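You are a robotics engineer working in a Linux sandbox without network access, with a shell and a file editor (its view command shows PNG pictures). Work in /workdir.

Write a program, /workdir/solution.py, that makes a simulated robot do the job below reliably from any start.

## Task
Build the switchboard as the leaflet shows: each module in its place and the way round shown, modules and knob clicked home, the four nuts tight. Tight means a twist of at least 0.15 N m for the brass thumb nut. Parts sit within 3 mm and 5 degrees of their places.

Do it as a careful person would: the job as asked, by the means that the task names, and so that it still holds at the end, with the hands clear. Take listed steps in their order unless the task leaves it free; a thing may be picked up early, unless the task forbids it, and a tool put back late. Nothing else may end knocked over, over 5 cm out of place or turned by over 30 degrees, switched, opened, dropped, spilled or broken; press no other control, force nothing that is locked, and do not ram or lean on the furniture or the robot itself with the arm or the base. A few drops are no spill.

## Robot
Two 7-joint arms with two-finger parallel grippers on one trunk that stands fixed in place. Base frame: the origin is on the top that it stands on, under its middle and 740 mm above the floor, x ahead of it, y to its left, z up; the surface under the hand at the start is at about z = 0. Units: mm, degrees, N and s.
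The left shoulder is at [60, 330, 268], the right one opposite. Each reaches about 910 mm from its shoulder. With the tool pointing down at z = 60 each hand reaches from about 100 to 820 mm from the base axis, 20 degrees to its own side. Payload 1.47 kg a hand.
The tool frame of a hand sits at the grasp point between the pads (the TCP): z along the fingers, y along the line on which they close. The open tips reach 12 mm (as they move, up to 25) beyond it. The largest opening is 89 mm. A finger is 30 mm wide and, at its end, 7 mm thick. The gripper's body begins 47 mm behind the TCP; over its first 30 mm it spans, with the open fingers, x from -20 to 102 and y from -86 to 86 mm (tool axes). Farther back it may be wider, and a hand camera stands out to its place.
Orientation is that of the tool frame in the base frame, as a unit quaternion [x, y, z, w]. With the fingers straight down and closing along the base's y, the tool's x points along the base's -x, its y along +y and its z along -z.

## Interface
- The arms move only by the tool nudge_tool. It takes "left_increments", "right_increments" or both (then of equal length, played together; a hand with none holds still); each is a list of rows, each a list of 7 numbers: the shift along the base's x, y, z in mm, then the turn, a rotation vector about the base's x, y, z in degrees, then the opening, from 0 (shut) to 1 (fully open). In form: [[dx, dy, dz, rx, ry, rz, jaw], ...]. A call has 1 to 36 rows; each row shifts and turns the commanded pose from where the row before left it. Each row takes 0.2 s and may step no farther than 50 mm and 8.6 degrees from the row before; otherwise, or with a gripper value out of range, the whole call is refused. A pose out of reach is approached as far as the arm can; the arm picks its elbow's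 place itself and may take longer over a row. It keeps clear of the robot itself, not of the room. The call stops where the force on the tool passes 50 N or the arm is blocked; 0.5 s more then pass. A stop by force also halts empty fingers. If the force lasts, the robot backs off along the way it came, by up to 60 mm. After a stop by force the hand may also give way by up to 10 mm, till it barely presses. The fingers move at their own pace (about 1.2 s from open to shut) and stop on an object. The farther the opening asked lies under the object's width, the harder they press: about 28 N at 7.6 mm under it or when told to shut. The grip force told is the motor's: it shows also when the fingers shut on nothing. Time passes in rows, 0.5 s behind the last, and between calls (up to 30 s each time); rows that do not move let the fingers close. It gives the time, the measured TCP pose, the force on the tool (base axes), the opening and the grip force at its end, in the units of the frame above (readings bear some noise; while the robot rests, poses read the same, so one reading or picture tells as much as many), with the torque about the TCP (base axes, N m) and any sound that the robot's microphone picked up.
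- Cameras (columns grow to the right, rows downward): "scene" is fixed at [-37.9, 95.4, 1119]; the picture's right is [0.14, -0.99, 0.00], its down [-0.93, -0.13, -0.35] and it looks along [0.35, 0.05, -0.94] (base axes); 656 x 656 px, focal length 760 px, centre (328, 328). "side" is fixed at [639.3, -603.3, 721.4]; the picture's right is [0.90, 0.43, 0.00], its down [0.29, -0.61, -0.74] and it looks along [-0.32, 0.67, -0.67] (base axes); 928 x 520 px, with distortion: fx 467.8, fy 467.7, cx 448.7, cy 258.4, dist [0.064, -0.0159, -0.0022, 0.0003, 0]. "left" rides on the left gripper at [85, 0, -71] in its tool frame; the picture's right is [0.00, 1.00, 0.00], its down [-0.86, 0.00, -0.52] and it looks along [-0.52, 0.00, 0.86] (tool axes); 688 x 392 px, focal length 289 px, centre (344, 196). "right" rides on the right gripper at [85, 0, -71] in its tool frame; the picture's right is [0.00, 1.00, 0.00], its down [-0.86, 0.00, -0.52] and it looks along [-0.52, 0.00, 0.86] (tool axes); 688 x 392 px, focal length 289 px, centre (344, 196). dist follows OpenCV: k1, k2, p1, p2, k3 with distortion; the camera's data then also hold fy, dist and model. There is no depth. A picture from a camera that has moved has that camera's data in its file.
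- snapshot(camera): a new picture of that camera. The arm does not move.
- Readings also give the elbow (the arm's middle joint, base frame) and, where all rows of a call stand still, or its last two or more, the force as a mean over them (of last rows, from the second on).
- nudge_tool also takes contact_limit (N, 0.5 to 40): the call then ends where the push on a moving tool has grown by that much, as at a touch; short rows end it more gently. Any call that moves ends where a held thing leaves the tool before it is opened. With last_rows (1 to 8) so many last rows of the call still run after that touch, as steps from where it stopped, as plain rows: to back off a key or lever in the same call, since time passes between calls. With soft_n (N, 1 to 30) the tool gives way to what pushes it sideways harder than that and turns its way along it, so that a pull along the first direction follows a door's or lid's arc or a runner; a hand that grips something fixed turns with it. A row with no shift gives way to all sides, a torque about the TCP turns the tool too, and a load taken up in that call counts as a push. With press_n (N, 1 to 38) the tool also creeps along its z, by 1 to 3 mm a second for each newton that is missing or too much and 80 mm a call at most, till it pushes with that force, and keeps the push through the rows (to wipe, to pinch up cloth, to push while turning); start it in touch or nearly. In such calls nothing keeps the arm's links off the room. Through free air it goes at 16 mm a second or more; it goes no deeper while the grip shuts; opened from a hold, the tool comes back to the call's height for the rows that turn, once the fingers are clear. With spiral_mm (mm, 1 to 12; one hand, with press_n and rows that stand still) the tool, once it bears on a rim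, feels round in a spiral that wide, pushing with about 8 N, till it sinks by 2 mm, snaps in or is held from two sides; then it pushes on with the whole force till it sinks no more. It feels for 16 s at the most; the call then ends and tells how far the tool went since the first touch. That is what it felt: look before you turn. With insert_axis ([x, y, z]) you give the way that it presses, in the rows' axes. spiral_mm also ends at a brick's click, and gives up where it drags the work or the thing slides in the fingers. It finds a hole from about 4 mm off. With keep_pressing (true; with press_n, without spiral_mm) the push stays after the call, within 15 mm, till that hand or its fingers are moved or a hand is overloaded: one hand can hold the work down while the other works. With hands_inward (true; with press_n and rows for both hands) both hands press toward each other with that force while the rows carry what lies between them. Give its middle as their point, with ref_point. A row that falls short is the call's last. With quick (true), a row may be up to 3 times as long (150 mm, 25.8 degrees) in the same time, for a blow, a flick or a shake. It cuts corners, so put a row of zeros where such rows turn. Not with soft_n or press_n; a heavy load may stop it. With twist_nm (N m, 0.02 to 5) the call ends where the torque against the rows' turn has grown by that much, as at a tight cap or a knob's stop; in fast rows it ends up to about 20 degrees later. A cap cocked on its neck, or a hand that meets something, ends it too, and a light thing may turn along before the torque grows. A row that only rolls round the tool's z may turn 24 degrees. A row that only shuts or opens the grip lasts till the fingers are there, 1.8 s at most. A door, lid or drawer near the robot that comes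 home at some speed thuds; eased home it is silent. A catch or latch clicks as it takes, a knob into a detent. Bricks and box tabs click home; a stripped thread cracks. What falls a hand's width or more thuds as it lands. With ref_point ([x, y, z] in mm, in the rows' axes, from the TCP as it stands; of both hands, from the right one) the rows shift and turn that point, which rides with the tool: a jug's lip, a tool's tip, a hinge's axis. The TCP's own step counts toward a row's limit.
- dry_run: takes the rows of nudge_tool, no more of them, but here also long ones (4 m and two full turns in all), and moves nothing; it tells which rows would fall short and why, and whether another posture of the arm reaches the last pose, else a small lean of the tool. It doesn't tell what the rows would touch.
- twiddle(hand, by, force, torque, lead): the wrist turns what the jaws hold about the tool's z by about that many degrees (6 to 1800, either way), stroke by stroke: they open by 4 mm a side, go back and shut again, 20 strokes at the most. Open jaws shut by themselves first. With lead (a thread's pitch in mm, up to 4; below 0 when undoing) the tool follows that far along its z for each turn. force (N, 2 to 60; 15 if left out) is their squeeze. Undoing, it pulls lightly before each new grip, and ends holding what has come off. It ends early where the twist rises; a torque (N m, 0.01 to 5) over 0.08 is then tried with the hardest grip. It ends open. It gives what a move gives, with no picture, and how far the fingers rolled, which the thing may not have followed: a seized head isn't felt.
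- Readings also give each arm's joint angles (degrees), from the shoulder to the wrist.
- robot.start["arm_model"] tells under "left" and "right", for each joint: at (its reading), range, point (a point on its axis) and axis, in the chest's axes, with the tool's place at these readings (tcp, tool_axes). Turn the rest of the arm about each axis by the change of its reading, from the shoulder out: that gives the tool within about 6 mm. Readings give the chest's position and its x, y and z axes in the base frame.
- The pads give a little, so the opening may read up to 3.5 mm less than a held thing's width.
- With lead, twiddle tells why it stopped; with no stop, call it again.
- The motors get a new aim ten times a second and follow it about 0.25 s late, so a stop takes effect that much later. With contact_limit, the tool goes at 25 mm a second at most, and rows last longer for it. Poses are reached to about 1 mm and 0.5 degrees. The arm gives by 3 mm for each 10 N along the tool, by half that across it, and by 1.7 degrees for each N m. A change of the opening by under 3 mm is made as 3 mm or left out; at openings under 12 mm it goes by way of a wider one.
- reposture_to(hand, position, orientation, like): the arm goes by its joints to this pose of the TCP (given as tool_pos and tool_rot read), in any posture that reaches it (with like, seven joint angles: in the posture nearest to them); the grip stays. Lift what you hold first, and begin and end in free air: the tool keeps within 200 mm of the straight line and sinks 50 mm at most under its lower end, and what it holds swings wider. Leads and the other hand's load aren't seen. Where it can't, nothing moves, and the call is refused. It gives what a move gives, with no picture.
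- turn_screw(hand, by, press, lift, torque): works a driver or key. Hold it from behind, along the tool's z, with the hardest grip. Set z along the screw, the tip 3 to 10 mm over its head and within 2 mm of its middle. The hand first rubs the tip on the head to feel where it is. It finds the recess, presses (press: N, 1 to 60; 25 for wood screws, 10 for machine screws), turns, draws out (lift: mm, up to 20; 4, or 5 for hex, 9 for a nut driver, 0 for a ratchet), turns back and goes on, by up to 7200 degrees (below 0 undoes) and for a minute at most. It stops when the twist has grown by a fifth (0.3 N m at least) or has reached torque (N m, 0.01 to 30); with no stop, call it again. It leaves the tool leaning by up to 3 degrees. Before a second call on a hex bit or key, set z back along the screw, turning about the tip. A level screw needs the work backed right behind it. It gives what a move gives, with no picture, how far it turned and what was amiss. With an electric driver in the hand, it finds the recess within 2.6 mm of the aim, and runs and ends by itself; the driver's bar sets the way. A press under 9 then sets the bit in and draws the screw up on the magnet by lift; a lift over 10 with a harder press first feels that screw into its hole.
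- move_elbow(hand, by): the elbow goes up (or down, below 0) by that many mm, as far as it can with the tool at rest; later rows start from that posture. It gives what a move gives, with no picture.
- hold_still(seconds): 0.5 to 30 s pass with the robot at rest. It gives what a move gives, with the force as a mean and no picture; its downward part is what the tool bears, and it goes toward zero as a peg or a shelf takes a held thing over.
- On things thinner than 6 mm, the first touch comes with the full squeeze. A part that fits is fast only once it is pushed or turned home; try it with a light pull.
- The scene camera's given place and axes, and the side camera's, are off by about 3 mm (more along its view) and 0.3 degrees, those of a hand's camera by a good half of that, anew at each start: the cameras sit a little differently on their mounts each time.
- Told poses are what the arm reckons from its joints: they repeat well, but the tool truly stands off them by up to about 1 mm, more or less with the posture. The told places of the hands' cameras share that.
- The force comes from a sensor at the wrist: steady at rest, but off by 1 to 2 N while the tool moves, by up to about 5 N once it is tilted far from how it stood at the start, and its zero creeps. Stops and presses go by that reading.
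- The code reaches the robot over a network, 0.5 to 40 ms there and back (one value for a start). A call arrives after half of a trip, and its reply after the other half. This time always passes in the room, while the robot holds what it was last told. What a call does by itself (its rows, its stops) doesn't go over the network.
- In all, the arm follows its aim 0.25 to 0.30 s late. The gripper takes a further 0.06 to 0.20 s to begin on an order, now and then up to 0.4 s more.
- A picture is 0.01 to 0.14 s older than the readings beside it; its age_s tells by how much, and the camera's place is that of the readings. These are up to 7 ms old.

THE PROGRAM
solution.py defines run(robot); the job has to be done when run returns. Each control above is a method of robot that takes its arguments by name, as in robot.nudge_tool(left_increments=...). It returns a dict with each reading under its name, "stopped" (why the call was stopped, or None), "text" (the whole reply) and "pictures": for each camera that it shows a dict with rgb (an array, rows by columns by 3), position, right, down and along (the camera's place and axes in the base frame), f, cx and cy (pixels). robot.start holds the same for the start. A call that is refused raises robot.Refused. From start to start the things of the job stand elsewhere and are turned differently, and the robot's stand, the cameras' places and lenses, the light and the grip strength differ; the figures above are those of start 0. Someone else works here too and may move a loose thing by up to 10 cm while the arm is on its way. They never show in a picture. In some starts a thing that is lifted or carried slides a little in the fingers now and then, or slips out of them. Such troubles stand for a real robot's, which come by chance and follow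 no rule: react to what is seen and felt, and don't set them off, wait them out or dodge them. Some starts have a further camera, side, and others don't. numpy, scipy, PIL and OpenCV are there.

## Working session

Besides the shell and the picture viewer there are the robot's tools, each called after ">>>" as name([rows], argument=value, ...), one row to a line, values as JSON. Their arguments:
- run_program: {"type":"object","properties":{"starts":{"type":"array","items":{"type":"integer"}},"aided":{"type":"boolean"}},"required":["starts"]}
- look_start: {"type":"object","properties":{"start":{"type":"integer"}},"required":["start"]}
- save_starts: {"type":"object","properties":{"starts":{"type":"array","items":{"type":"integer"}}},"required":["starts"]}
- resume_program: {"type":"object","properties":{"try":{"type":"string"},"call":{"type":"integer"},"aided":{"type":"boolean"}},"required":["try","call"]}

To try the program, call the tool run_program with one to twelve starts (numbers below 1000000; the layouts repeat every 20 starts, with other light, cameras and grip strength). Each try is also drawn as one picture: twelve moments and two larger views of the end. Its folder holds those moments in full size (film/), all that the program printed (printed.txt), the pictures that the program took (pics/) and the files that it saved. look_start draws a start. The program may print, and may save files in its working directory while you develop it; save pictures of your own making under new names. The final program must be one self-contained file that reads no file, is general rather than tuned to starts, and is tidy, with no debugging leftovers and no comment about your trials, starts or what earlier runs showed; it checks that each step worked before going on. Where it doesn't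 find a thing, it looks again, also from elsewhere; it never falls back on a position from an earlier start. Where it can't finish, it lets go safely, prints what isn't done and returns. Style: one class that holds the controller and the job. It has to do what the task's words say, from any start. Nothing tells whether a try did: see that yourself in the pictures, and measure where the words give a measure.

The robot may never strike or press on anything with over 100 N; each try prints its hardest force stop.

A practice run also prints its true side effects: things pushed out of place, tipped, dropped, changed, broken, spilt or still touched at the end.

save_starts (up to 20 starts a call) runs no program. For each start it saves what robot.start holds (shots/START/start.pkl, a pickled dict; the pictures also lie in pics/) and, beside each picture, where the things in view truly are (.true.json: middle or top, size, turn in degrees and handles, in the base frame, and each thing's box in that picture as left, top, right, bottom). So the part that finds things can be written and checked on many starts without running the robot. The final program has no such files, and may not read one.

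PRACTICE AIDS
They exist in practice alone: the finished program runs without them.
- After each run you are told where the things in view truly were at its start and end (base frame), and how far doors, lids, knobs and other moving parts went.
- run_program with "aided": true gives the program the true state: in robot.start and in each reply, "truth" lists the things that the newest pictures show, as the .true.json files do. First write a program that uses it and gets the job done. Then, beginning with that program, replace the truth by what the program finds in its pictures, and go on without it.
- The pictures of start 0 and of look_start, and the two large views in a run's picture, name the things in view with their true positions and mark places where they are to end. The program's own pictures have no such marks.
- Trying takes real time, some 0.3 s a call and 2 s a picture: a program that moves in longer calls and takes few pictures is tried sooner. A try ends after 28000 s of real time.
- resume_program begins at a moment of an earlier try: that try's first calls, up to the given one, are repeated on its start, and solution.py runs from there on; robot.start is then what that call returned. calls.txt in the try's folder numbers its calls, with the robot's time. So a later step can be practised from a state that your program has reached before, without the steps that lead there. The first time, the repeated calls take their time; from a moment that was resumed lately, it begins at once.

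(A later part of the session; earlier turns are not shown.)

>>> run_program(starts=[120,121,122,123,124,125,126,127,128,129,130,131], aided=true)

```text
start 120: the program ran to its end; ended at 1644 s after 808 calls; force stops 0; side effects: none; picture: runs/035_start120/film.png
truly, at the start (base frame, mm): wooden back box middle [269.0, 241.0, 33.0], turned -86.0 degrees; module grid middle [284.0, 526.0, 17.0], turned -95.0 degrees; cover plate middle [245.0, -85.0, 17.0], turned -109.0 degrees; rocker switch module middle [437.0, 503.0, 11.0], turned 84.0 degrees; five-pin socket module middle [426.0, 401.0, 14.0], turned 101.0 degrees; trip breaker module middle [431.0, 566.0, 11.0], turned -67.0 degrees; rocker switch module middle [499.0, 390.0, 11.0], turned 60.0 degrees; five-pin socket module middle [511.0, 509.0, 14.0], turned -101.0 degrees; rocker switch module middle [428.0, 643.0, 11.0], turned -146.0 degrees; rocker switch module middle [461.0, 284.0, 11.0], turned -127.0 degrees; fan regulator module middle [590.0, -103.0, 19.0], turned -49.0 degrees; pilot lamp module middle [536.0, -204.0, 11.0], turned -99.0 degrees; rocker switch module middle [428.0, -121.0, 11.0], turned 82.0 degrees; charging socket module middle [419.0, -215.0, 14.0], turned 113.0 degrees; rocker switch module middle [536.0, -289.0, 11.0], turned -98.0 degrees; regulator knob middle [449.0, -4.0, 8.0], turned -150.0 degrees
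truly, at the end (base frame, mm): wooden back box middle [303.0, 221.0, 33.0], turned -114.0 degrees; module grid middle [302.0, 221.0, 43.0], turned -114.0 degrees; cover plate middle [302.0, 221.0, 48.0], turned 66.0 degrees; rocker switch module middle [313.0, 154.0, 44.0], turned -114.0 degrees; five-pin socket module middle [250.0, 195.0, 42.0], turned -114.0 degrees; trip breaker module middle [368.0, 278.0, 46.0], turned -114.0 degrees; rocker switch module middle [237.0, 164.0, 44.0], turned -114.0 degrees; five-pin socket module middle [286.0, 277.0, 42.0], turned -114.0 degrees; rocker switch module middle [300.0, 308.0, 44.0], turned -114.0 degrees; rocker switch module middle [350.0, 237.0, 44.0], turned -114.0 degrees; fan regulator module middle [336.0, 206.0, 47.0], turned -114.0 degrees; pilot lamp module middle [359.0, 257.0, 44.0], turned 66.0 degrees; rocker switch module middle [323.0, 175.0, 44.0], turned -114.0 degrees; charging socket module middle [268.0, 236.0, 42.0], turned -114.0 degrees; rocker switch module middle [304.0, 134.0, 44.0], turned -114.0 degrees; regulator knob middle [336.0, 206.0, 64.0], turned 91.0 degrees
The switchboard is built.

start 121: the program ran to its end; ended at 2012 s after 858 calls; force stops 0; side effects: none; picture: runs/035_start121/film.png
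truly, at the start (base frame, mm): wooden back box middle [263.0, 217.0, 33.0], turned -6.0 degrees; module grid middle [246.0, 484.0, 17.0], turned -101.0 degrees; cover plate middle [281.0, -107.0, 17.0], turned -76.0 degrees; rocker switch module middle [450.0, 287.0, 11.0], turned -73.0 degrees; five-pin socket module middle [486.0, 429.0, 14.0], turned -134.0 degrees; trip breaker module middle [501.0, 559.0, 11.0], turned 57.0 degrees; rocker switch module middle [420.0, 688.0, 11.0], turned 115.0 degrees; five-pin socket module middle [314.0, 750.0, 14.0], turned 133.0 degrees; rocker switch module middle [421.0, 599.0, 11.0], turned 159.0 degrees; rocker switch module middle [488.0, 214.0, 11.0], turned 169.0 degrees; fan regulator module middle [500.0, 21.0, 19.0], turned -71.0 degrees; pilot lamp module middle [497.0, 133.0, 11.0], turned 8.0 degrees; rocker switch module middle [547.0, -157.0, 11.0], turned -104.0 degrees; charging socket module middle [450.0, -202.0, 14.0], turned 164.0 degrees; rocker switch module middle [581.0, -16.0, 11.0], turned 42.0 degrees; regulator knob middle [473.0, 347.0, 8.0], turned 117.0 degrees
truly, at the end (base frame, mm): wooden back box middle [354.0, 188.0, 33.0], turned 39.0 degrees; module grid middle [354.0, 188.0, 43.0], turned 39.0 degrees; cover plate middle [354.0, 188.0, 48.0], turned -141.0 degrees; rocker switch module middle [304.0, 196.0, 44.0], turned 39.0 degrees; five-pin socket module middle [343.0, 131.0, 42.0], turned 39.0 degrees; trip breaker module middle [270.0, 167.0, 46.0], turned 39.0 degrees; rocker switch module middle [392.0, 267.0, 44.0], turned 39.0 degrees; five-pin socket module middle [412.0, 188.0, 42.0], turned 39.0 degrees; rocker switch module middle [357.0, 238.0, 44.0], turned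 39.0 degrees; rocker switch module middle [439.0, 209.0, 44.0], turned 39.0 degrees; fan regulator module middle [331.0, 217.0, 47.0], turned -141.0 degrees; pilot lamp module middle [287.0, 181.0, 44.0], turned -141.0 degrees; rocker switch module middle [316.0, 110.0, 44.0], turned 39.0 degrees; charging socket module middle [378.0, 159.0, 42.0], turned 39.0 degrees; rocker switch module middle [374.0, 252.0, 44.0], turned 40.0 degrees; regulator knob middle [331.0, 217.0, 64.0], turned 172.0 degrees
Trying again: the fingers didn't close on the rocker.
Trying again: the rocker wasn't seen where it lay.
The switchboard is built.

start 122: the program ran to its end; ended at 5562 s after 1992 calls; force stops 1, the hardest at 263 N; side effects: none; picture: runs/035_start122/film.png
truly, at the start (base frame, mm): wooden back box middle [254.0, 228.0, 33.0], turned -108.0 degrees; module grid middle [282.0, 523.0, 17.0], turned -90.0 degrees; cover plate middle [184.0, -112.0, 17.0], turned -91.0 degrees; rocker switch module middle [430.0, 437.0, 11.0], turned -47.0 degrees; five-pin socket module middle [517.0, 422.0, 14.0], turned 20.0 degrees; trip breaker module middle [457.0, 639.0, 11.0], turned 103.0 degrees; rocker switch module middle [422.0, 506.0, 11.0], turned 93.0 degrees; five-pin socket module middle [497.0, 716.0, 14.0], turned 135.0 degrees; rocker switch module middle [536.0, 567.0, 11.0], turned 87.0 degrees; rocker switch module middle [489.0, -16.0, 11.0], turned 125.0 degrees; fan regulator module middle [434.0, 256.0, 19.0], turned -97.0 degrees; pilot lamp module middle [606.0, -81.0, 11.0], turned -71.0 degrees; rocker switch module middle [506.0, 149.0, 11.0], turned -150.0 degrees; charging socket module middle [471.0, -146.0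, 14.0], turned 156.0 degrees; rocker switch module middle [383.0, -298.0, 11.0], turned 22.0 degrees; regulator knob middle [415.0, 324.0, 8.0], turned 142.0 degrees
truly, at the end (base frame, mm): wooden back box middle [288.0, 155.0, 33.0], turned -132.0 degrees; module grid middle [288.0, 155.0, 43.0], turned -132.0 degrees; cover plate middle [289.0, 155.0, 54.0], turned -132.0 degrees; rocker switch module middle [293.0, 105.0, 44.0], turned -132.0 degrees; five-pin socket module middle [290.0, 213.0, 42.0], turned -132.0 degrees; trip breaker module middle [368.0, 189.0, 48.0], turned -132.0 degrees; rocker switch module middle [278.0, 88.0, 44.0], turned -132.0 degrees; five-pin socket module middle [230.0, 146.0, 42.0], turned -132.0 degrees; rocker switch module middle [208.0, 121.0, 44.0], turned -132.0 degrees; rocker switch module middle [338.0, 156.0, 44.0], turned -132.0 degrees; fan regulator module middle [315.0, 131.0, 47.0], turned 48.0 degrees; pilot lamp module middle [352.0, 173.0, 56.0], turned 49.0 degrees; rocker switch module middle [313.0, 238.0, 44.0], turned -132.0 degrees; charging socket module middle [260.0, 180.0, 42.0], turned 48.0 degrees; rocker switch module middle [263.0, 72.0, 44.0], turned -132.0 degrees; regulator knob middle [315.0, 131.0, 64.0], turned -158.0 degrees
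Trying again: the rocker slipped out of the fingers.
Trying again: the rocker doesn't sit in the fingers as it should.
Trying again: the rocker wasn't seen where it lay.
Trying again: the fingers didn't close on the rocker.
Trying again: the rocker wasn't seen where it lay.
Trying again: the rocker slipped out of the fingers.
Trying again: the cover didn't go home.
Trying again: the cover didn't go home.
Trying again: the cover didn't go home.
Trying again: the cover didn't go home.
Trying again: the nut didn't go home.
Trying again: the nut didn't go home.
Trying again: the nut didn't go home.
Trying again: the nut slipped out of the fingers.
Trying again: the fingers met something at the nut.
Trying again: the fingers met something at the nut.
Trying again: the fingers met something at the nut.
Trying again: the fingers met something at the nut.
Trying again: the fingers met something at the nut.
Trying again: the nut didn't go home.
Trying again: the nut didn't go into its place.
Trying again: the nut wasn't seen where it lay.
Trying again: the nut lies otherwise than it seemed.
Trying again: the nut slipped out of the fingers.
Trying again: the nut didn't go into its place.
Trying again: the nut didn't go into its place.
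Trying again: the nut didn't go into its place.
Trying again: the nut didn't go into its place.
Trying again: the nut didn't go into its place.
Trying again: the nut didn't go into its place.
Trying again: the nut didn't go home.
Trying again: the nut didn't go home.
Trying again: the nut didn't go home.
Trying again: the nut didn't go home.
Not done: a cover isn't home; a nut isn't home; a nut isn't home.

start 123: the program ran to its end; ended at 1715 s after 827 calls; force stops 0; side effects: none; picture: runs/035_start123/film.png
truly, at the start (base frame, mm): wooden back box middle [211.0, -76.0, 33.0], turned 138.0 degrees; module grid middle [266.0, 250.0, 17.0], turned -84.0 degrees; cover plate middle [221.0, -379.0, 17.0], turned -90.0 degrees; rocker switch module middle [447.0, -56.0, 11.0], turned 144.0 degrees; five-pin socket module middle [448.0, 114.0, 14.0], turned 149.0 degrees; trip breaker module middle [433.0, 209.0, 11.0], turned 85.0 degrees; rocker switch module middle [383.0, 472.0, 11.0], turned 123.0 degrees; five-pin socket module middle [568.0, 301.0, 14.0], turned 136.0 degrees; rocker switch module middle [521.0, 389.0, 11.0], turned 114.0 degrees; rocker switch module middle [410.0, -201.0, 11.0], turned 5.0 degrees; fan regulator module middle [371.0, -393.0, 19.0], turned 104.0 degrees; pilot lamp module middle [542.0, -362.0, 11.0], turned -54.0 degrees; rocker switch module middle [482.0, -440.0, 11.0], turned 83.0 degrees; charging socket module middle [445.0, -367.0, 14.0], turned -125.0 degrees; rocker switch module middle [450.0, -606.0, 11.0], turned 23.0 degrees; regulator knob middle [561.0, 207.0, 8.0], turned 133.0 degrees
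truly, at the end (base frame, mm): wooden back box middle [266.0, -75.0, 33.0], turned 166.0 degrees; module grid middle [266.0, -75.0, 43.0], turned 166.0 degrees; cover plate middle [266.0, -75.0, 48.0], turned -15.0 degrees; rocker switch module middle [290.0, -119.0, 44.0], turned 166.0 degrees; five-pin socket module middle [319.0, -50.0, 42.0], turned 166.0 degrees; trip breaker module middle [333.0, -130.0, 46.0], turned 166.0 degrees; rocker switch module middle [351.0, -59.0, 44.0], turned 166.0 degrees; five-pin socket module middle [232.0, -28.0, 42.0], turned 166.0 degrees; rocker switch module middle [181.0, -91.0, 44.0], turned 166.0 degrees; rocker switch module middle [199.0, -19.0, 44.0], turned 166.0 degrees; fan regulator module middle [257.0, -110.0, 47.0], turned 166.0 degrees; pilot lamp module middle [311.0, -124.0, 44.0], turned 166.0 degrees; rocker switch module middle [224.0, -102.0, 44.0], turned 166.0 degrees; charging socket module middle [275.0, -39.0, 42.0], turned 166.0 degrees; rocker switch module middle [202.0, -97.0, 44.0], turned 165.0 degrees; regulator knob middle [257.0, -110.0, 64.0], turned 136.0 degrees
Trying again: the fingers didn't close on the socket.
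Trying again: the socket wasn't seen where it lay.
Trying again: the rocker slipped out of the fingers.
The switchboard is built.

start 124: the program ran to its end; ended at 1946 s after 866 calls; force stops 0; side effects: none; picture: runs/035_start124/film.png
truly, at the start (base frame, mm): wooden back box middle [246.0, -66.0, 33.0], turned 79.0 degrees; module grid middle [283.0, 216.0, 17.0], turned -91.0 degrees; cover plate middle [253.0, -430.0, 17.0], turned -85.0 degrees; rocker switch module middle [489.0, 292.0, 11.0], turned 167.0 degrees; five-pin socket module middle [461.0, -124.0, 14.0], turned 125.0 degrees; trip breaker module middle [441.0, 400.0, 11.0], turned -70.0 degrees; rocker switch module middle [502.0, 173.0, 11.0], turned 117.0 degrees; five-pin socket module middle [633.0, 212.0, 14.0], turned 57.0 degrees; rocker switch module middle [440.0, 145.0, 11.0], turned 13.0 degrees; rocker switch module middle [491.0, -226.0, 11.0], turned -113.0 degrees; fan regulator module middle [416.0, -262.0, 19.0], turned -110.0 degrees; pilot lamp module middle [401.0, -354.0, 11.0], turned -176.0 degrees; rocker switch module middle [433.0, -600.0, 11.0], turned 66.0 degrees; charging socket module middle [395.0, -470.0, 14.0], turned -116.0 degrees; rocker switch module middle [474.0, -417.0, 11.0], turned -84.0 degrees; regulator knob middle [460.0, 51.0, 8.0], turned -179.0 degrees
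truly, at the end (base frame, mm): wooden back box middle [272.0, -52.0, 33.0], turned 96.0 degrees; module grid middle [272.0, -53.0, 43.0], turned 96.0 degrees; cover plate middle [272.0, -53.0, 48.0], turned -84.0 degrees; rocker switch module middle [227.0, 22.0, 44.0], turned 96.0 degrees; five-pin socket module middle [313.0, -93.0, 42.0], turned 96.0 degrees; trip breaker module middle [243.0, -135.0, 46.0], turned 96.0 degrees; rocker switch module middle [229.0, 0.0, 44.0], turned 96.0 degrees; five-pin socket module middle [304.0, -4.0, 42.0], turned 96.0 degrees; rocker switch module middle [231.0, -23.0, 44.0], turned 96.0 degrees; rocker switch module middle [239.0, -90.0, 44.0], turned 96.0 degrees; fan regulator module middle [235.0, -56.0, 47.0], turned 96.0 degrees; pilot lamp module middle [241.0, -112.0, 45.0], turned 96.0 degrees; rocker switch module middle [301.0, 30.0, 44.0], turned 96.0 degrees; charging socket module middle [308.0, -49.0, 42.0], turned 96.0 degrees; rocker switch module middle [317.0, -127.0, 44.0], turned 96.0 degrees; regulator knob middle [235.0, -56.0, 64.0], turned 105.0 degrees
Trying again: the breaker lies otherwise than it seemed.
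The switchboard is built.

start 125: the program ran to its end; ended at 1839 s after 838 calls; force stops 0; side effects: none; picture: runs/035_start125/film.png
truly, at the start (base frame, mm): wooden back box middle [279.0, 240.0, 33.0], turned 96.0 degrees; module grid middle [282.0, 520.0, 17.0], turned -87.0 degrees; cover plate middle [271.0, -124.0, 17.0], turned -112.0 degrees; rocker switch module middle [486.0, 456.0, 11.0], turned -87.0 degrees; five-pin socket module middle [420.0, 526.0, 14.0], turned -98.0 degrees; trip breaker module middle [553.0, 474.0, 11.0], turned -58.0 degrees; rocker switch module middle [388.0, 735.0, 11.0], turned -30.0 degrees; five-pin socket module middle [513.0, 627.0, 14.0], turned 64.0 degrees; rocker switch module middle [416.0, 655.0, 11.0], turned -55.0 degrees; rocker switch module middle [441.0, -160.0, 11.0], turned -59.0 degrees; fan regulator module middle [447.0, 42.0, 19.0], turned 169.0 degrees; pilot lamp module middle [462.0, -53.0, 11.0], turned -82.0 degrees; rocker switch module middle [434.0, 203.0, 11.0], turned 156.0 degrees; charging socket module middle [441.0, -252.0, 14.0], turned 2.0 degrees; rocker switch module middle [591.0, -170.0, 11.0], turned -18.0 degrees; regulator knob middle [423.0, 279.0, 8.0], turned 40.0 degrees
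truly, at the end (base frame, mm): wooden back box middle [309.0, 240.0, 33.0], turned 69.0 degrees; module grid middle [309.0, 240.0, 43.0], turned -111.0 degrees; cover plate middle [309.0, 240.0, 48.0], turned 69.0 degrees; rocker switch module middle [332.0, 196.0, 44.0], turned -111.0 degrees; five-pin socket module middle [291.0, 296.0, 42.0], turned -111.0 degrees; trip breaker module middle [372.0, 301.0, 46.0], turned -111.0 degrees; rocker switch module middle [303.0, 327.0, 44.0], turned -111.0 degrees; five-pin socket module middle [259.0, 211.0, 42.0], turned -111.0 degrees; rocker switch module middle [247.0, 180.0, 44.0], turned -111.0 degrees; rocker switch module middle [324.0, 175.0, 44.0], turned -110.0 degrees; fan regulator module middle [344.0, 227.0, 47.0], turned 69.0 degrees; pilot lamp module middle [364.0, 280.0, 44.0], turned -111.0 degrees; rocker switch module middle [356.0, 259.0, 44.0], turned -111.0 degrees; charging socket module middle [275.0, 253.0, 42.0], turned 69.0 degrees; rocker switch module middle [316.0, 154.0, 44.0], turned -110.0 degrees; regulator knob middle [344.0, 227.0, 64.0], turned 117.0 degrees
The switchboard is built.

start 126: the program ran to its end; ended at 1838 s after 849 calls; force stops 0; side effects: none; picture: runs/035_start126/film.png
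truly, at the start (base frame, mm): wooden back box middle [281.0, 273.0, 33.0], turned 176.0 degrees; module grid middle [216.0, 539.0, 17.0], turned -91.0 degrees; cover plate middle [243.0, -123.0, 17.0], turned -101.0 degrees; rocker switch module middle [505.0, 318.0, 11.0], turned 108.0 degrees; five-pin socket module middle [586.0, 520.0, 14.0], turned 106.0 degrees; trip breaker module middle [531.0, 600.0, 11.0], turned -41.0 degrees; rocker switch module middle [503.0, 747.0, 11.0], turned 42.0 degrees; five-pin socket module middle [503.0, 248.0, 14.0], turned -125.0 degrees; rocker switch module middle [389.0, 565.0, 11.0], turned 88.0 degrees; rocker switch module middle [520.0, -132.0, 11.0], turned -126.0 degrees; fan regulator module middle [421.0, -240.0, 19.0], turned -28.0 degrees; pilot lamp module middle [464.0, 65.0, 11.0], turned -49.0 degrees; rocker switch module middle [592.0, -56.0, 11.0], turned -137.0 degrees; charging socket module middle [441.0, -57.0, 14.0], turned -84.0 degrees; rocker switch module middle [552.0, -233.0, 11.0], turned -158.0 degrees; regulator knob middle [405.0, -123.0, 8.0], turned 68.0 degrees
truly, at the end (base frame, mm): wooden back box middle [382.0, 286.0, 33.0], turned 177.0 degrees; module grid middle [383.0, 285.0, 43.0], turned -3.0 degrees; cover plate middle [383.0, 286.0, 48.0], turned -3.0 degrees; rocker switch module middle [351.0, 324.0, 44.0], turned -3.0 degrees; five-pin socket module middle [426.0, 246.0, 42.0], turned -3.0 degrees; trip breaker module middle [306.0, 327.0, 46.0], turned -4.0 degrees; rocker switch module middle [459.0, 244.0, 44.0], turned -4.0 degrees; five-pin socket module middle [336.0, 251.0, 42.0], turned -3.0 degrees; rocker switch module middle [418.0, 320.0, 44.0],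 turned -3.0 degrees; rocker switch module middle [463.0, 318.0, 44.0], turned -3.0 degrees; fan regulator module middle [385.0, 322.0, 47.0], turned 177.0 degrees; pilot lamp module middle [329.0, 325.0, 44.0], turned 177.0 degrees; rocker switch module middle [302.0, 253.0, 44.0], turned -3.0 degrees; charging socket module middle [381.0, 249.0, 42.0], turned -3.0 degrees; rocker switch module middle [441.0, 319.0, 44.0], turned -3.0 degrees; regulator knob middle [385.0, 322.0, 64.0], turned -72.0 degrees
The switchboard is built.

start 127: the program ran to its end; ended at 1876 s after 914 calls; force stops 1, the hardest at 60 N; side effects: none; picture: runs/035_start127/film.png
truly, at the start (base frame, mm): wooden back box middle [208.0, 112.0, 33.0], turned 60.0 degrees; module grid middle [249.0, 432.0, 17.0], turned -75.0 degrees; cover plate middle [273.0, -208.0, 17.0], turned -80.0 degrees; rocker switch module middle [447.0, 293.0, 11.0], turned 44.0 degrees; five-pin socket module middle [577.0, 447.0, 14.0], turned -98.0 degrees; trip breaker module middle [562.0, 551.0, 11.0], turned 63.0 degrees; rocker switch module middle [522.0, 296.0, 11.0], turned -6.0 degrees; five-pin socket module middle [411.0, 444.0, 14.0], turned 15.0 degrees; rocker switch module middle [450.0, 370.0, 11.0], turned -177.0 degrees; rocker switch module middle [416.0, 45.0, 11.0], turned -120.0 degrees; fan regulator module middle [443.0, -254.0, 19.0], turned -24.0 degrees; pilot lamp module middle [539.0, -208.0, 11.0], turned -42.0 degrees; rocker switch module middle [428.0, -177.0, 11.0], turned 61.0 degrees; charging socket module middle [464.0, -77.0, 14.0], turned -52.0 degrees; rocker switch module middle [534.0, -285.0, 11.0], turned 163.0 degrees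; regulator knob middle [377.0, 212.0, 8.0], turned -97.0 degrees
truly, at the end (base frame, mm): wooden back box middle [264.0, 115.0, 33.0], turned 34.0 degrees; module grid middle [265.0, 115.0, 43.0], turned 34.0 degrees; cover plate middle [264.0, 115.0, 48.0], turned -146.0 degrees; rocker switch module middle [220.0, 41.0, 44.0], turned 34.0 degrees; five-pin socket module middle [323.0, 109.0, 42.0], turned 34.0 degrees; trip breaker module middle [179.0, 102.0, 46.0], turned 34.0 degrees; rocker switch module middle [309.0, 190.0, 44.0], turned 34.0 degrees; five-pin socket module middle [248.0, 59.0, 42.0], turned 34.0 degrees; rocker switch module middle [291.0, 177.0, 44.0], turned 34.0 degrees; rocker switch module middle [351.0, 128.0, 44.0], turned 34.0 degrees; fan regulator module middle [244.0, 146.0, 47.0], turned 34.0 degrees; pilot lamp module middle [197.0, 115.0, 44.0], turned -146.0 degrees; rocker switch module middle [216.0, 127.0, 44.0], turned 34.0 degrees; charging socket module middle [285.0, 84.0, 42.0], turned 34.0 degrees; rocker switch module middle [272.0, 165.0, 44.0], turned 33.0 degrees; regulator knob middle [244.0, 146.0, 64.0], turned -121.0 degrees
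Trying again: the charger slipped out of the fingers.
Trying again: the breaker slipped out of the fingers.
The switchboard is built.

start 128: the program ran to its end; ended at 2011 s after 943 calls; force stops 0; side effects: none; picture: runs/035_start128/film.png
truly, at the start (base frame, mm): wooden back box middle [191.0, 110.0, 33.0], turned -87.0 degrees; module grid middle [247.0, 458.0, 17.0], turned -103.0 degrees; cover plate middle [314.0, -208.0, 17.0], turned -83.0 degrees; rocker switch module middle [597.0, 406.0, 11.0], turned 105.0 degrees; five-pin socket module middle [370.0, 173.0, 14.0], turned 94.0 degrees; trip breaker module middle [468.0, 501.0, 11.0], turned -111.0 degrees; rocker switch module middle [496.0, 330.0, 11.0], turned 115.0 degrees; five-pin socket module middle [422.0, 365.0, 14.0], turned -39.0 degrees; rocker switch module middle [459.0, 595.0, 11.0], turned 35.0 degrees; rocker switch module middle [362.0, 108.0, 11.0], turned 22.0 degrees; fan regulator module middle [593.0, -132.0, 19.0], turned 164.0 degrees; pilot lamp module middle [485.0, 64.0, 11.0], turned -7.0 degrees; rocker switch module middle [465.0, -224.0, 11.0], turned -20.0 degrees; charging socket module middle [570.0, -276.0, 14.0], turned 54.0 degrees; rocker switch module middle [526.0, -362.0, 11.0], turned -62.0 degrees; regulator knob middle [400.0, 268.0, 8.0], turned 156.0 degrees
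truly, at the end (base frame, mm): wooden back box middle [268.0, 79.0, 33.0], turned -52.0 degrees; module grid middle [269.0, 80.0, 43.0], turned -52.0 degrees; cover plate middle [269.0, 79.0, 48.0], turned -52.0 degrees; rocker switch module middle [288.0, -5.0, 44.0], turned -52.0 degrees; five-pin socket module middle [212.0, 92.0, 42.0], turned -52.0 degrees; trip breaker module middle [250.0, 165.0, 46.0], turned -52.0 degrees; rocker switch module middle [319.0, 76.0, 44.0], turned -52.0 degrees; five-pin socket module middle [267.0, 21.0, 42.0], turned -52.0 degrees; rocker switch module middle [191.0, 119.0, 44.0], turned -52.0 degrees; rocker switch module middle [277.0, 129.0, 44.0], turned -52.0 degrees; fan regulator module middle [298.0, 102.0, 47.0], turned -52.0 degrees; pilot lamp module middle [263.0, 147.0, 44.0], turned 128.0 degrees; rocker switch module middle [332.0, 58.0, 44.0], turned -52.0 degrees; charging socket module middle [239.0, 57.0, 42.0], turned -52.0 degrees; rocker switch module middle [346.0, 40.0, 44.0], turned -52.0 degrees; regulator knob middle [298.0, 102.0, 64.0], turned 7.0 degrees
Trying again: the charger lies otherwise than it seemed.
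Trying again: the charger lies otherwise than it seemed.
Trying again: the fingers didn't close on the charger.
Trying again: the charger wasn't seen where it lay.
The switchboard is built.

start 129: the program ran to its end; ended at 1651 s after 791 calls; force stops 0; side effects: none; picture: runs/035_start129/film.png
truly, at the start (base frame, mm): wooden back box middle [230.0, 12.0, 33.0], turned 56.0 degrees; module grid middle [274.0, 348.0, 17.0], turned -93.0 degrees; cover plate middle [278.0, -289.0, 17.0], turned -90.0 degrees; rocker switch module middle [471.0, -199.0, 11.0], turned 15.0 degrees; five-pin socket module middle [492.0, 97.0, 14.0], turned 85.0 degrees; trip breaker module middle [557.0, 395.0, 11.0], turned -20.0 degrees; rocker switch module middle [496.0, 288.0, 11.0], turned 172.0 degrees; five-pin socket module middle [450.0, 534.0, 14.0], turned 8.0 degrees; rocker switch module middle [516.0, 199.0, 11.0], turned -51.0 degrees; rocker switch module middle [536.0, -224.0, 11.0], turned -48.0 degrees; fan regulator module middle [428.0, -127.0, 19.0], turned -46.0 degrees; pilot lamp module middle [478.0, 13.0, 11.0], turned 75.0 degrees; rocker switch module middle [509.0, -401.0, 11.0], turned 145.0 degrees; charging socket module middle [494.0, -496.0, 14.0], turned 74.0 degrees; rocker switch module middle [311.0, -504.0, 11.0], turned -172.0 degrees; regulator knob middle [407.0, 308.0, 8.0], turned -89.0 degrees
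truly, at the end (base frame, mm): wooden back box middle [244.0, -3.0, 33.0], turned 73.0 degrees; module grid middle [244.0, -3.0, 43.0], turned -107.0 degrees; cover plate middle [244.0, -4.0, 48.0], turned 73.0 degrees; rocker switch module middle [289.0, 18.0, 44.0], turned -107.0 degrees; five-pin socket module middle [222.0, 51.0, 42.0], turned -107.0 degrees; trip breaker module middle [303.0, 61.0, 46.0], turned -107.0 degrees; rocker switch module middle [186.0, -68.0, 44.0], turned -107.0 degrees; five-pin socket module middle [195.0, -35.0, 42.0], turned -107.0 degrees; rocker switch module middle [232.0, 83.0, 44.0], turned -107.0 degrees; rocker switch module middle [270.0, -46.0, 44.0], turned -107.0 degrees; fan regulator module middle [279.0, -14.0, 47.0], turned 73.0 degrees; pilot lamp module middle [296.0, 40.0, 44.0], turned -107.0 degrees; rocker switch module middle [263.0, -68.0, 44.0], turned -106.0 degrees; charging socket module middle [209.0, 8.0, 42.0], turned 73.0 degrees; rocker switch module middle [256.0, -89.0, 44.0], turned -107.0 degrees; regulator knob middle [279.0, -14.0, 64.0], turned -136.0 degrees
Trying again: the fingers didn't close on the socket.
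Trying again: the socket wasn't seen where it lay.
The switchboard is built.

start 130: the program ran to its end; ended at 1965 s after 881 calls; force stops 0; side effects: none; picture: runs/035_start130/film.png
truly, at the start (base frame, mm): wooden back box middle [195.0, 115.0, 33.0], turned -109.0 degrees; module grid middle [311.0, 405.0, 17.0], turned -87.0 degrees; cover plate middle [266.0, -220.0, 17.0], turned -112.0 degrees; rocker switch module middle [459.0, 276.0, 11.0], turned 77.0 degrees; five-pin socket module middle [456.0, 378.0, 14.0], turned -54.0 degrees; trip breaker module middle [357.0, 78.0, 11.0], turned -100.0 degrees; rocker switch module middle [514.0, 114.0, 11.0], turned 129.0 degrees; five-pin socket module middle [386.0, 621.0, 14.0], turned -124.0 degrees; rocker switch module middle [639.0, 453.0, 11.0], turned -147.0 degrees; rocker switch module middle [510.0, 33.0, 11.0], turned 98.0 degrees; fan regulator module middle [441.0, -358.0, 19.0], turned 33.0 degrees; pilot lamp module middle [426.0, 40.0, 11.0], turned 137.0 degrees; rocker switch module middle [471.0, -145.0, 11.0], turned 34.0 degrees; charging socket module middle [600.0, -148.0, 14.0], turned 163.0 degrees; rocker switch module middle [528.0, -278.0, 11.0], turned 33.0 degrees; regulator knob middle [370.0, 182.0, 8.0], turned -86.0 degrees
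truly, at the end (base frame, mm): wooden back box middle [277.0, 81.0, 33.0], turned -110.0 degrees; module grid middle [277.0, 81.0, 43.0], turned 70.0 degrees; cover plate middle [277.0, 81.0, 48.0], turned -110.0 degrees; rocker switch module middle [254.0, 126.0, 44.0], turned 71.0 degrees; five-pin socket module middle [297.0, 26.0, 42.0], turned 70.0 degrees; trip breaker module middle [215.0, 20.0, 46.0], turned 70.0 degrees; rocker switch module middle [339.0, 143.0, 44.0], turned 70.0 degrees; five-pin socket module middle [327.0, 111.0, 42.0], turned 70.0 degrees; rocker switch module middle [285.0, -5.0, 44.0], turned 71.0 degrees; rocker switch module middle [230.0, 62.0, 44.0], turned 70.0 degrees; fan regulator module middle [242.0, 94.0, 47.0], turned -110.0 degrees; pilot lamp module middle [223.0, 41.0, 44.0], turned -110.0 degrees; rocker switch module middle [262.0, 147.0, 44.0], turned 70.0 degrees; charging socket module middle [312.0, 69.0, 42.0], turned 70.0 degrees; rocker switch module middle [269.0, 168.0, 44.0], turned 70.0 degrees; regulator knob middle [242.0, 94.0, 64.0], turned -174.0 degrees
Trying again: the charger slipped out of the fingers.
The switchboard is built.

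start 131: the program ran to its end; ended at 1943 s after 831 calls; force stops 0; side effects: none; picture: runs/035_start131/film.png
truly, at the start (base frame, mm): wooden back box middle [307.0, 207.0, 33.0], turned -83.0 degrees; module grid middle [263.0, 502.0, 17.0], turned -84.0 degrees; cover plate middle [282.0, -85.0, 17.0], turned -82.0 degrees; rocker switch module middle [498.0, 397.0, 11.0], turned 123.0 degrees; five-pin socket module middle [567.0, 573.0, 14.0], turned -15.0 degrees; trip breaker module middle [461.0, 466.0, 11.0], turned -11.0 degrees; rocker switch module middle [460.0, 688.0, 11.0], turned -80.0 degrees; five-pin socket module middle [542.0, 654.0, 14.0], turned 17.0 degrees; rocker switch module middle [278.0, 720.0, 11.0], turned -36.0 degrees; rocker switch module middle [597.0, -38.0, 11.0], turned -6.0 degrees; fan regulator module middle [487.0, 138.0, 19.0], turned -69.0 degrees; pilot lamp module middle [634.0, -143.0, 11.0], turned 48.0 degrees; rocker switch module middle [423.0, -135.0, 11.0], turned -93.0 degrees; charging socket module middle [446.0, -207.0, 14.0], turned -167.0 degrees; rocker switch module middle [519.0, -153.0, 11.0], turned 6.0 degrees; regulator knob middle [511.0, 212.0, 8.0], turned 100.0 degrees
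truly, at the end (base frame, mm): wooden back box middle [332.0, 206.0, 33.0], turned -101.0 degrees; module grid middle [332.0, 206.0, 43.0], turned 79.0 degrees; cover plate middle [332.0, 206.0, 48.0], turned -101.0 degrees; rocker switch module middle [306.0, 268.0, 44.0], turned 79.0 degrees; five-pin socket module middle [360.0, 155.0, 42.0], turned 79.0 degrees; trip breaker module middle [281.0, 135.0, 46.0], turned 79.0 degrees; rocker switch module middle [354.0, 122.0, 44.0], turned 79.0 degrees; five-pin socket module middle [376.0, 243.0, 42.0], turned 79.0 degrees; rocker switch module middle [382.0, 276.0, 44.0], turned 80.0 degrees; rocker switch module middle [310.0, 290.0, 44.0], turned 79.0 degrees; fan regulator module middle [295.0, 212.0, 47.0], turned 79.0 degrees; pilot lamp module middle [285.0, 157.0, 45.0], turned -101.0 degrees; rocker switch module middle [301.0, 246.0, 44.0], turned 79.0 degrees; charging socket module middle [368.0, 199.0, 42.0], turned -101.0 degrees; rocker switch module middle [289.0, 179.0, 44.0], turned 79.0 degrees; regulator knob middle [295.0, 212.0, 64.0], turned -51.0 degrees
The switchboard is built.
```

```bash
cd /workdir; grep -n "N \|thud\|SETBACK" runs/035_start122/log.txt | grep -v "contact_limit\|^.*snapshot" | cut -c1-220 | head -20; grep -n "thud\|force" runs/035_start122/log.txt | cut -c1-260 | head; echo; grep -n "thud\|force\| N" runs/035_start127/log.txt | cut -c1-260 | head
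```

```text
441:SETBACK RuntimeError('the rocker slipped out of the fingers')
461:SETBACK RuntimeError("the rocker doesn't sit in the fingers as it should")
476:SETBACK RuntimeError("the rocker wasn't seen where it lay")
567:SETBACK RuntimeError("the fingers didn't close on the rocker")
575:SETBACK RuntimeError("the rocker wasn't seen where it lay")
637:SETBACK RuntimeError('the rocker slipped out of the fingers')
951:SETBACK RuntimeError("the cover didn't go home")
978:SETBACK RuntimeError("the cover didn't go home")
1006:SETBACK RuntimeError("the cover didn't go home")
1034:SETBACK RuntimeError("the cover didn't go home")
1136:SETBACK RuntimeError("the nut didn't go home")
1228:SETBACK RuntimeError("the nut didn't go home")
1320:SETBACK RuntimeError("the nut didn't go home")
1351:SETBACK RuntimeError('the nut slipped out of the fingers')
1380:SETBACK RuntimeError('the fingers met something at the nut')
1409:SETBACK RuntimeError('the fingers met something at the nut')
1441:SETBACK RuntimeError('the fingers met something at the nut')
1472:SETBACK RuntimeError('the fingers met something at the nut')
1503:SETBACK RuntimeError('the fingers met something at the nut')
1618:SETBACK RuntimeError("the nut didn't go home")
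82:  #49 104s nudge l 420.8 98.5 44.7 0.0 -0.2 0.0 F -0.5 0.0 0.9 T 0.03 -0.01 -0.01 w 44.8 g 27.4 {'contact_limit': 3} stopped in row 9 (left hand): the force on the tool changed by as much as was asked; the commanded pose now lies on the row's line, as far a
131:  #85 158s nudge l 275.5 173.2 70.4 53.1 -0.0 0.0 F -0.3 -0.2 0.6 T 0.02 -0.03 -0.01 w 0.0 g 21.9 {'contact_limit': 3} stopped in row 6 (left hand): the force on the tool changed by as much as was asked; the commanded pose now lies on the row's line, as fa
158:  #105 188s nudge r 245.4 196.0 81.1 -126.5 0.1 0.1 F -0.3 0.1 0.7 T 0.02 -0.03 0.01 w 0.0 g 22.1 {'contact_limit': 3} stopped in row 6 (right hand): the force on the tool changed by as much as was asked; the commanded pose now lies on the row's line, as f
198:  #137 226s nudge r 305.6 151.9 82.2 -126.5 -0.0 0.0 F 0.0 0.1 1.0 T -0.05 0.04 0.01 w 20.0 g 0.0 {'contact_limit': 3} stopped in row 6 (right hand): the force on the tool changed by as much as was asked; the commanded pose now lies on the row's line, as f
237:  #167 264s nudge l 272.9 232.6 81.7 53.1 -0.2 -0.1 F -0.2 0.2 1.7 T -0.03 0.03 0.00 w 0.0 g 22.2 {'contact_limit': 3} stopped in row 6 (left hand): the force on the tool changed by as much as was asked; the commanded pose now lies on the row's line, as fa
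262:  #186 292s nudge l 220.7 159.9 88.1 53.3 0.2 -0.3 F 0.0 0.3 -0.2 T -0.05 0.02 0.00 w 44.8 g 27.1 {'contact_limit': 3.5} stopped in row 12 (left hand): the force on the tool changed by as much as was asked; the commanded pose now lies on the row's line, as
278:  #200 304s nudge l 220.4 161.7 81.7 53.3 -0.1 -0.1 F -0.1 0.3 1.5 T -0.03 0.05 -0.01 w 0.0 g 21.8 {'contact_limit': 3} stopped in row 6 (left hand): the force on the tool changed by as much as was asked; the commanded pose now lies on the row's line, as f
325:  #237 355s nudge r 549.8 -115.7 31.7 -60.5 58.9 -0.4 F 0.2 -0.8 0.7 T 0.05 -0.01 -0.05 w 44.8 g 26.6 {'contact_limit': 3} stopped in row 8 (right hand): the force on the tool changed by as much as was asked; the commanded pose now lies on the row's line, 
344:  #250 377s nudge r 340.3 194.9 83.7 -127.1 -0.8 0.3 F 0.0 0.5 -0.7 T -0.03 -0.01 0.01 w 44.8 g 27.1 {'contact_limit': 3.5} stopped in row 12 (right hand): the force on the tool changed by as much as was asked; the commanded pose now lies on the row's line
352:  #258 386s nudge r 339.5 195.5 80.7 -127.0 -0.3 0.1 F 0.0 0.1 0.5 T -0.04 0.00 0.01 w 22.0 g 0.0 {'contact_limit': 3} stopped in row 6 (right hand): the force on the tool changed by as much as was asked; the commanded pose now lies on the row's line, as f

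112:  #65 135s nudge r 358.1 -17.0 35.9 0.2 -0.2 -0.0 F -0.2 0.2 0.0 T 0.00 -0.06 0.00 w 21.2 g 27.1 {'contact_limit': 3} stopped in row 8 (right hand): the force on the tool changed by as much as was asked; the commanded pose now lies on the row's line, as fa
166:  #104 197s nudge l 266.9 116.7 91.0 -147.4 -0.4 0.1 F 0.0 0.1 -1.2 T 0.01 -0.09 0.02 w 34.8 g 27.7 {'contact_limit': 6} stopped in row 8 (left hand): the force on the tool changed by as much as was asked; the commanded pose now lies on the row's line, as 
184:  #118 220s nudge l 264.2 115.1 70.1 -146.9 0.0 -0.1 F -0.1 0.0 0.5 T 0.02 -0.02 0.01 w 0.0 g 20.5 {'contact_limit': 3} stopped in row 6 (left hand): the force on the tool changed by as much as was asked; the commanded pose now lies on the row's line, as f
241:  #146 264s nudge l 286.7 86.8 81.8 33.5 0.1 -0.1 F 0.1 -0.1 0.8 T 0.00 -0.01 0.00 w 0.0 g 20.5 {'contact_limit': 3} stopped in row 6 (left hand): the force on the tool changed by as much as was asked; the commanded pose now lies on the row's line, as far 
270:  #166 290s nudge l 246.7 147.5 88.4 33.7 0.3 0.3 F -0.1 0.2 -0.3 T -0.03 -0.04 -0.01 w 44.8 g 27.3 {'contact_limit': 3.5} stopped in row 11 (left hand): the force on the tool changed by as much as was asked; the commanded pose now lies on the row's line, 
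287:  #181 302s nudge l 247.4 146.2 82.6 33.7 -0.2 -0.1 F -0.1 0.1 1.0 T 0.03 0.03 0.00 w 20.0 g 0.2 {'contact_limit': 3} stopped in row 6 (left hand): the force on the tool changed by as much as was asked; the commanded pose now lies on the row's line, as far
325:  #208 338s nudge l 246.9 59.1 81.5 -146.9 0.0 0.3 F 0.0 0.1 0.7 T 0.00 -0.01 0.01 w 0.0 g 22.7 {'contact_limit': 3} stopped in row 6 (left hand): the force on the tool changed by as much as was asked; the commanded pose now lies on the row's line, as far 
363:  #237 376s nudge l 324.8 111.7 81.4 33.5 -0.0 0.0 F 0.1 -0.1 1.0 T 0.03 0.04 0.00 w 0.0 g 22.1 {'contact_limit': 3} stopped in row 6 (left hand): the force on the tool changed by as much as was asked; the commanded pose now lies on the row's line, as far 
392:  #261 409s nudge r 547.8 -193.0 30.4 -58.9 59.4 0.6 F -0.3 -0.2 0.7 T -0.02 0.08 -0.06 w 44.8 g 27.5 {'contact_limit': 3} stopped in row 8 (right hand): the force on the tool changed by as much as was asked; the commanded pose now lies on the row's line, 
410:  #274 434s nudge r 197.2 116.2 87.8 33.1 -0.5 -0.2 F -0.5 0.1 -0.5 T -0.06 -0.10 0.01 w 44.8 g 26.7 {'contact_limit': 3.5} stopped in row 11 (right hand): the force on the tool changed by as much as was asked; the commanded pose now lies on the row's line
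```

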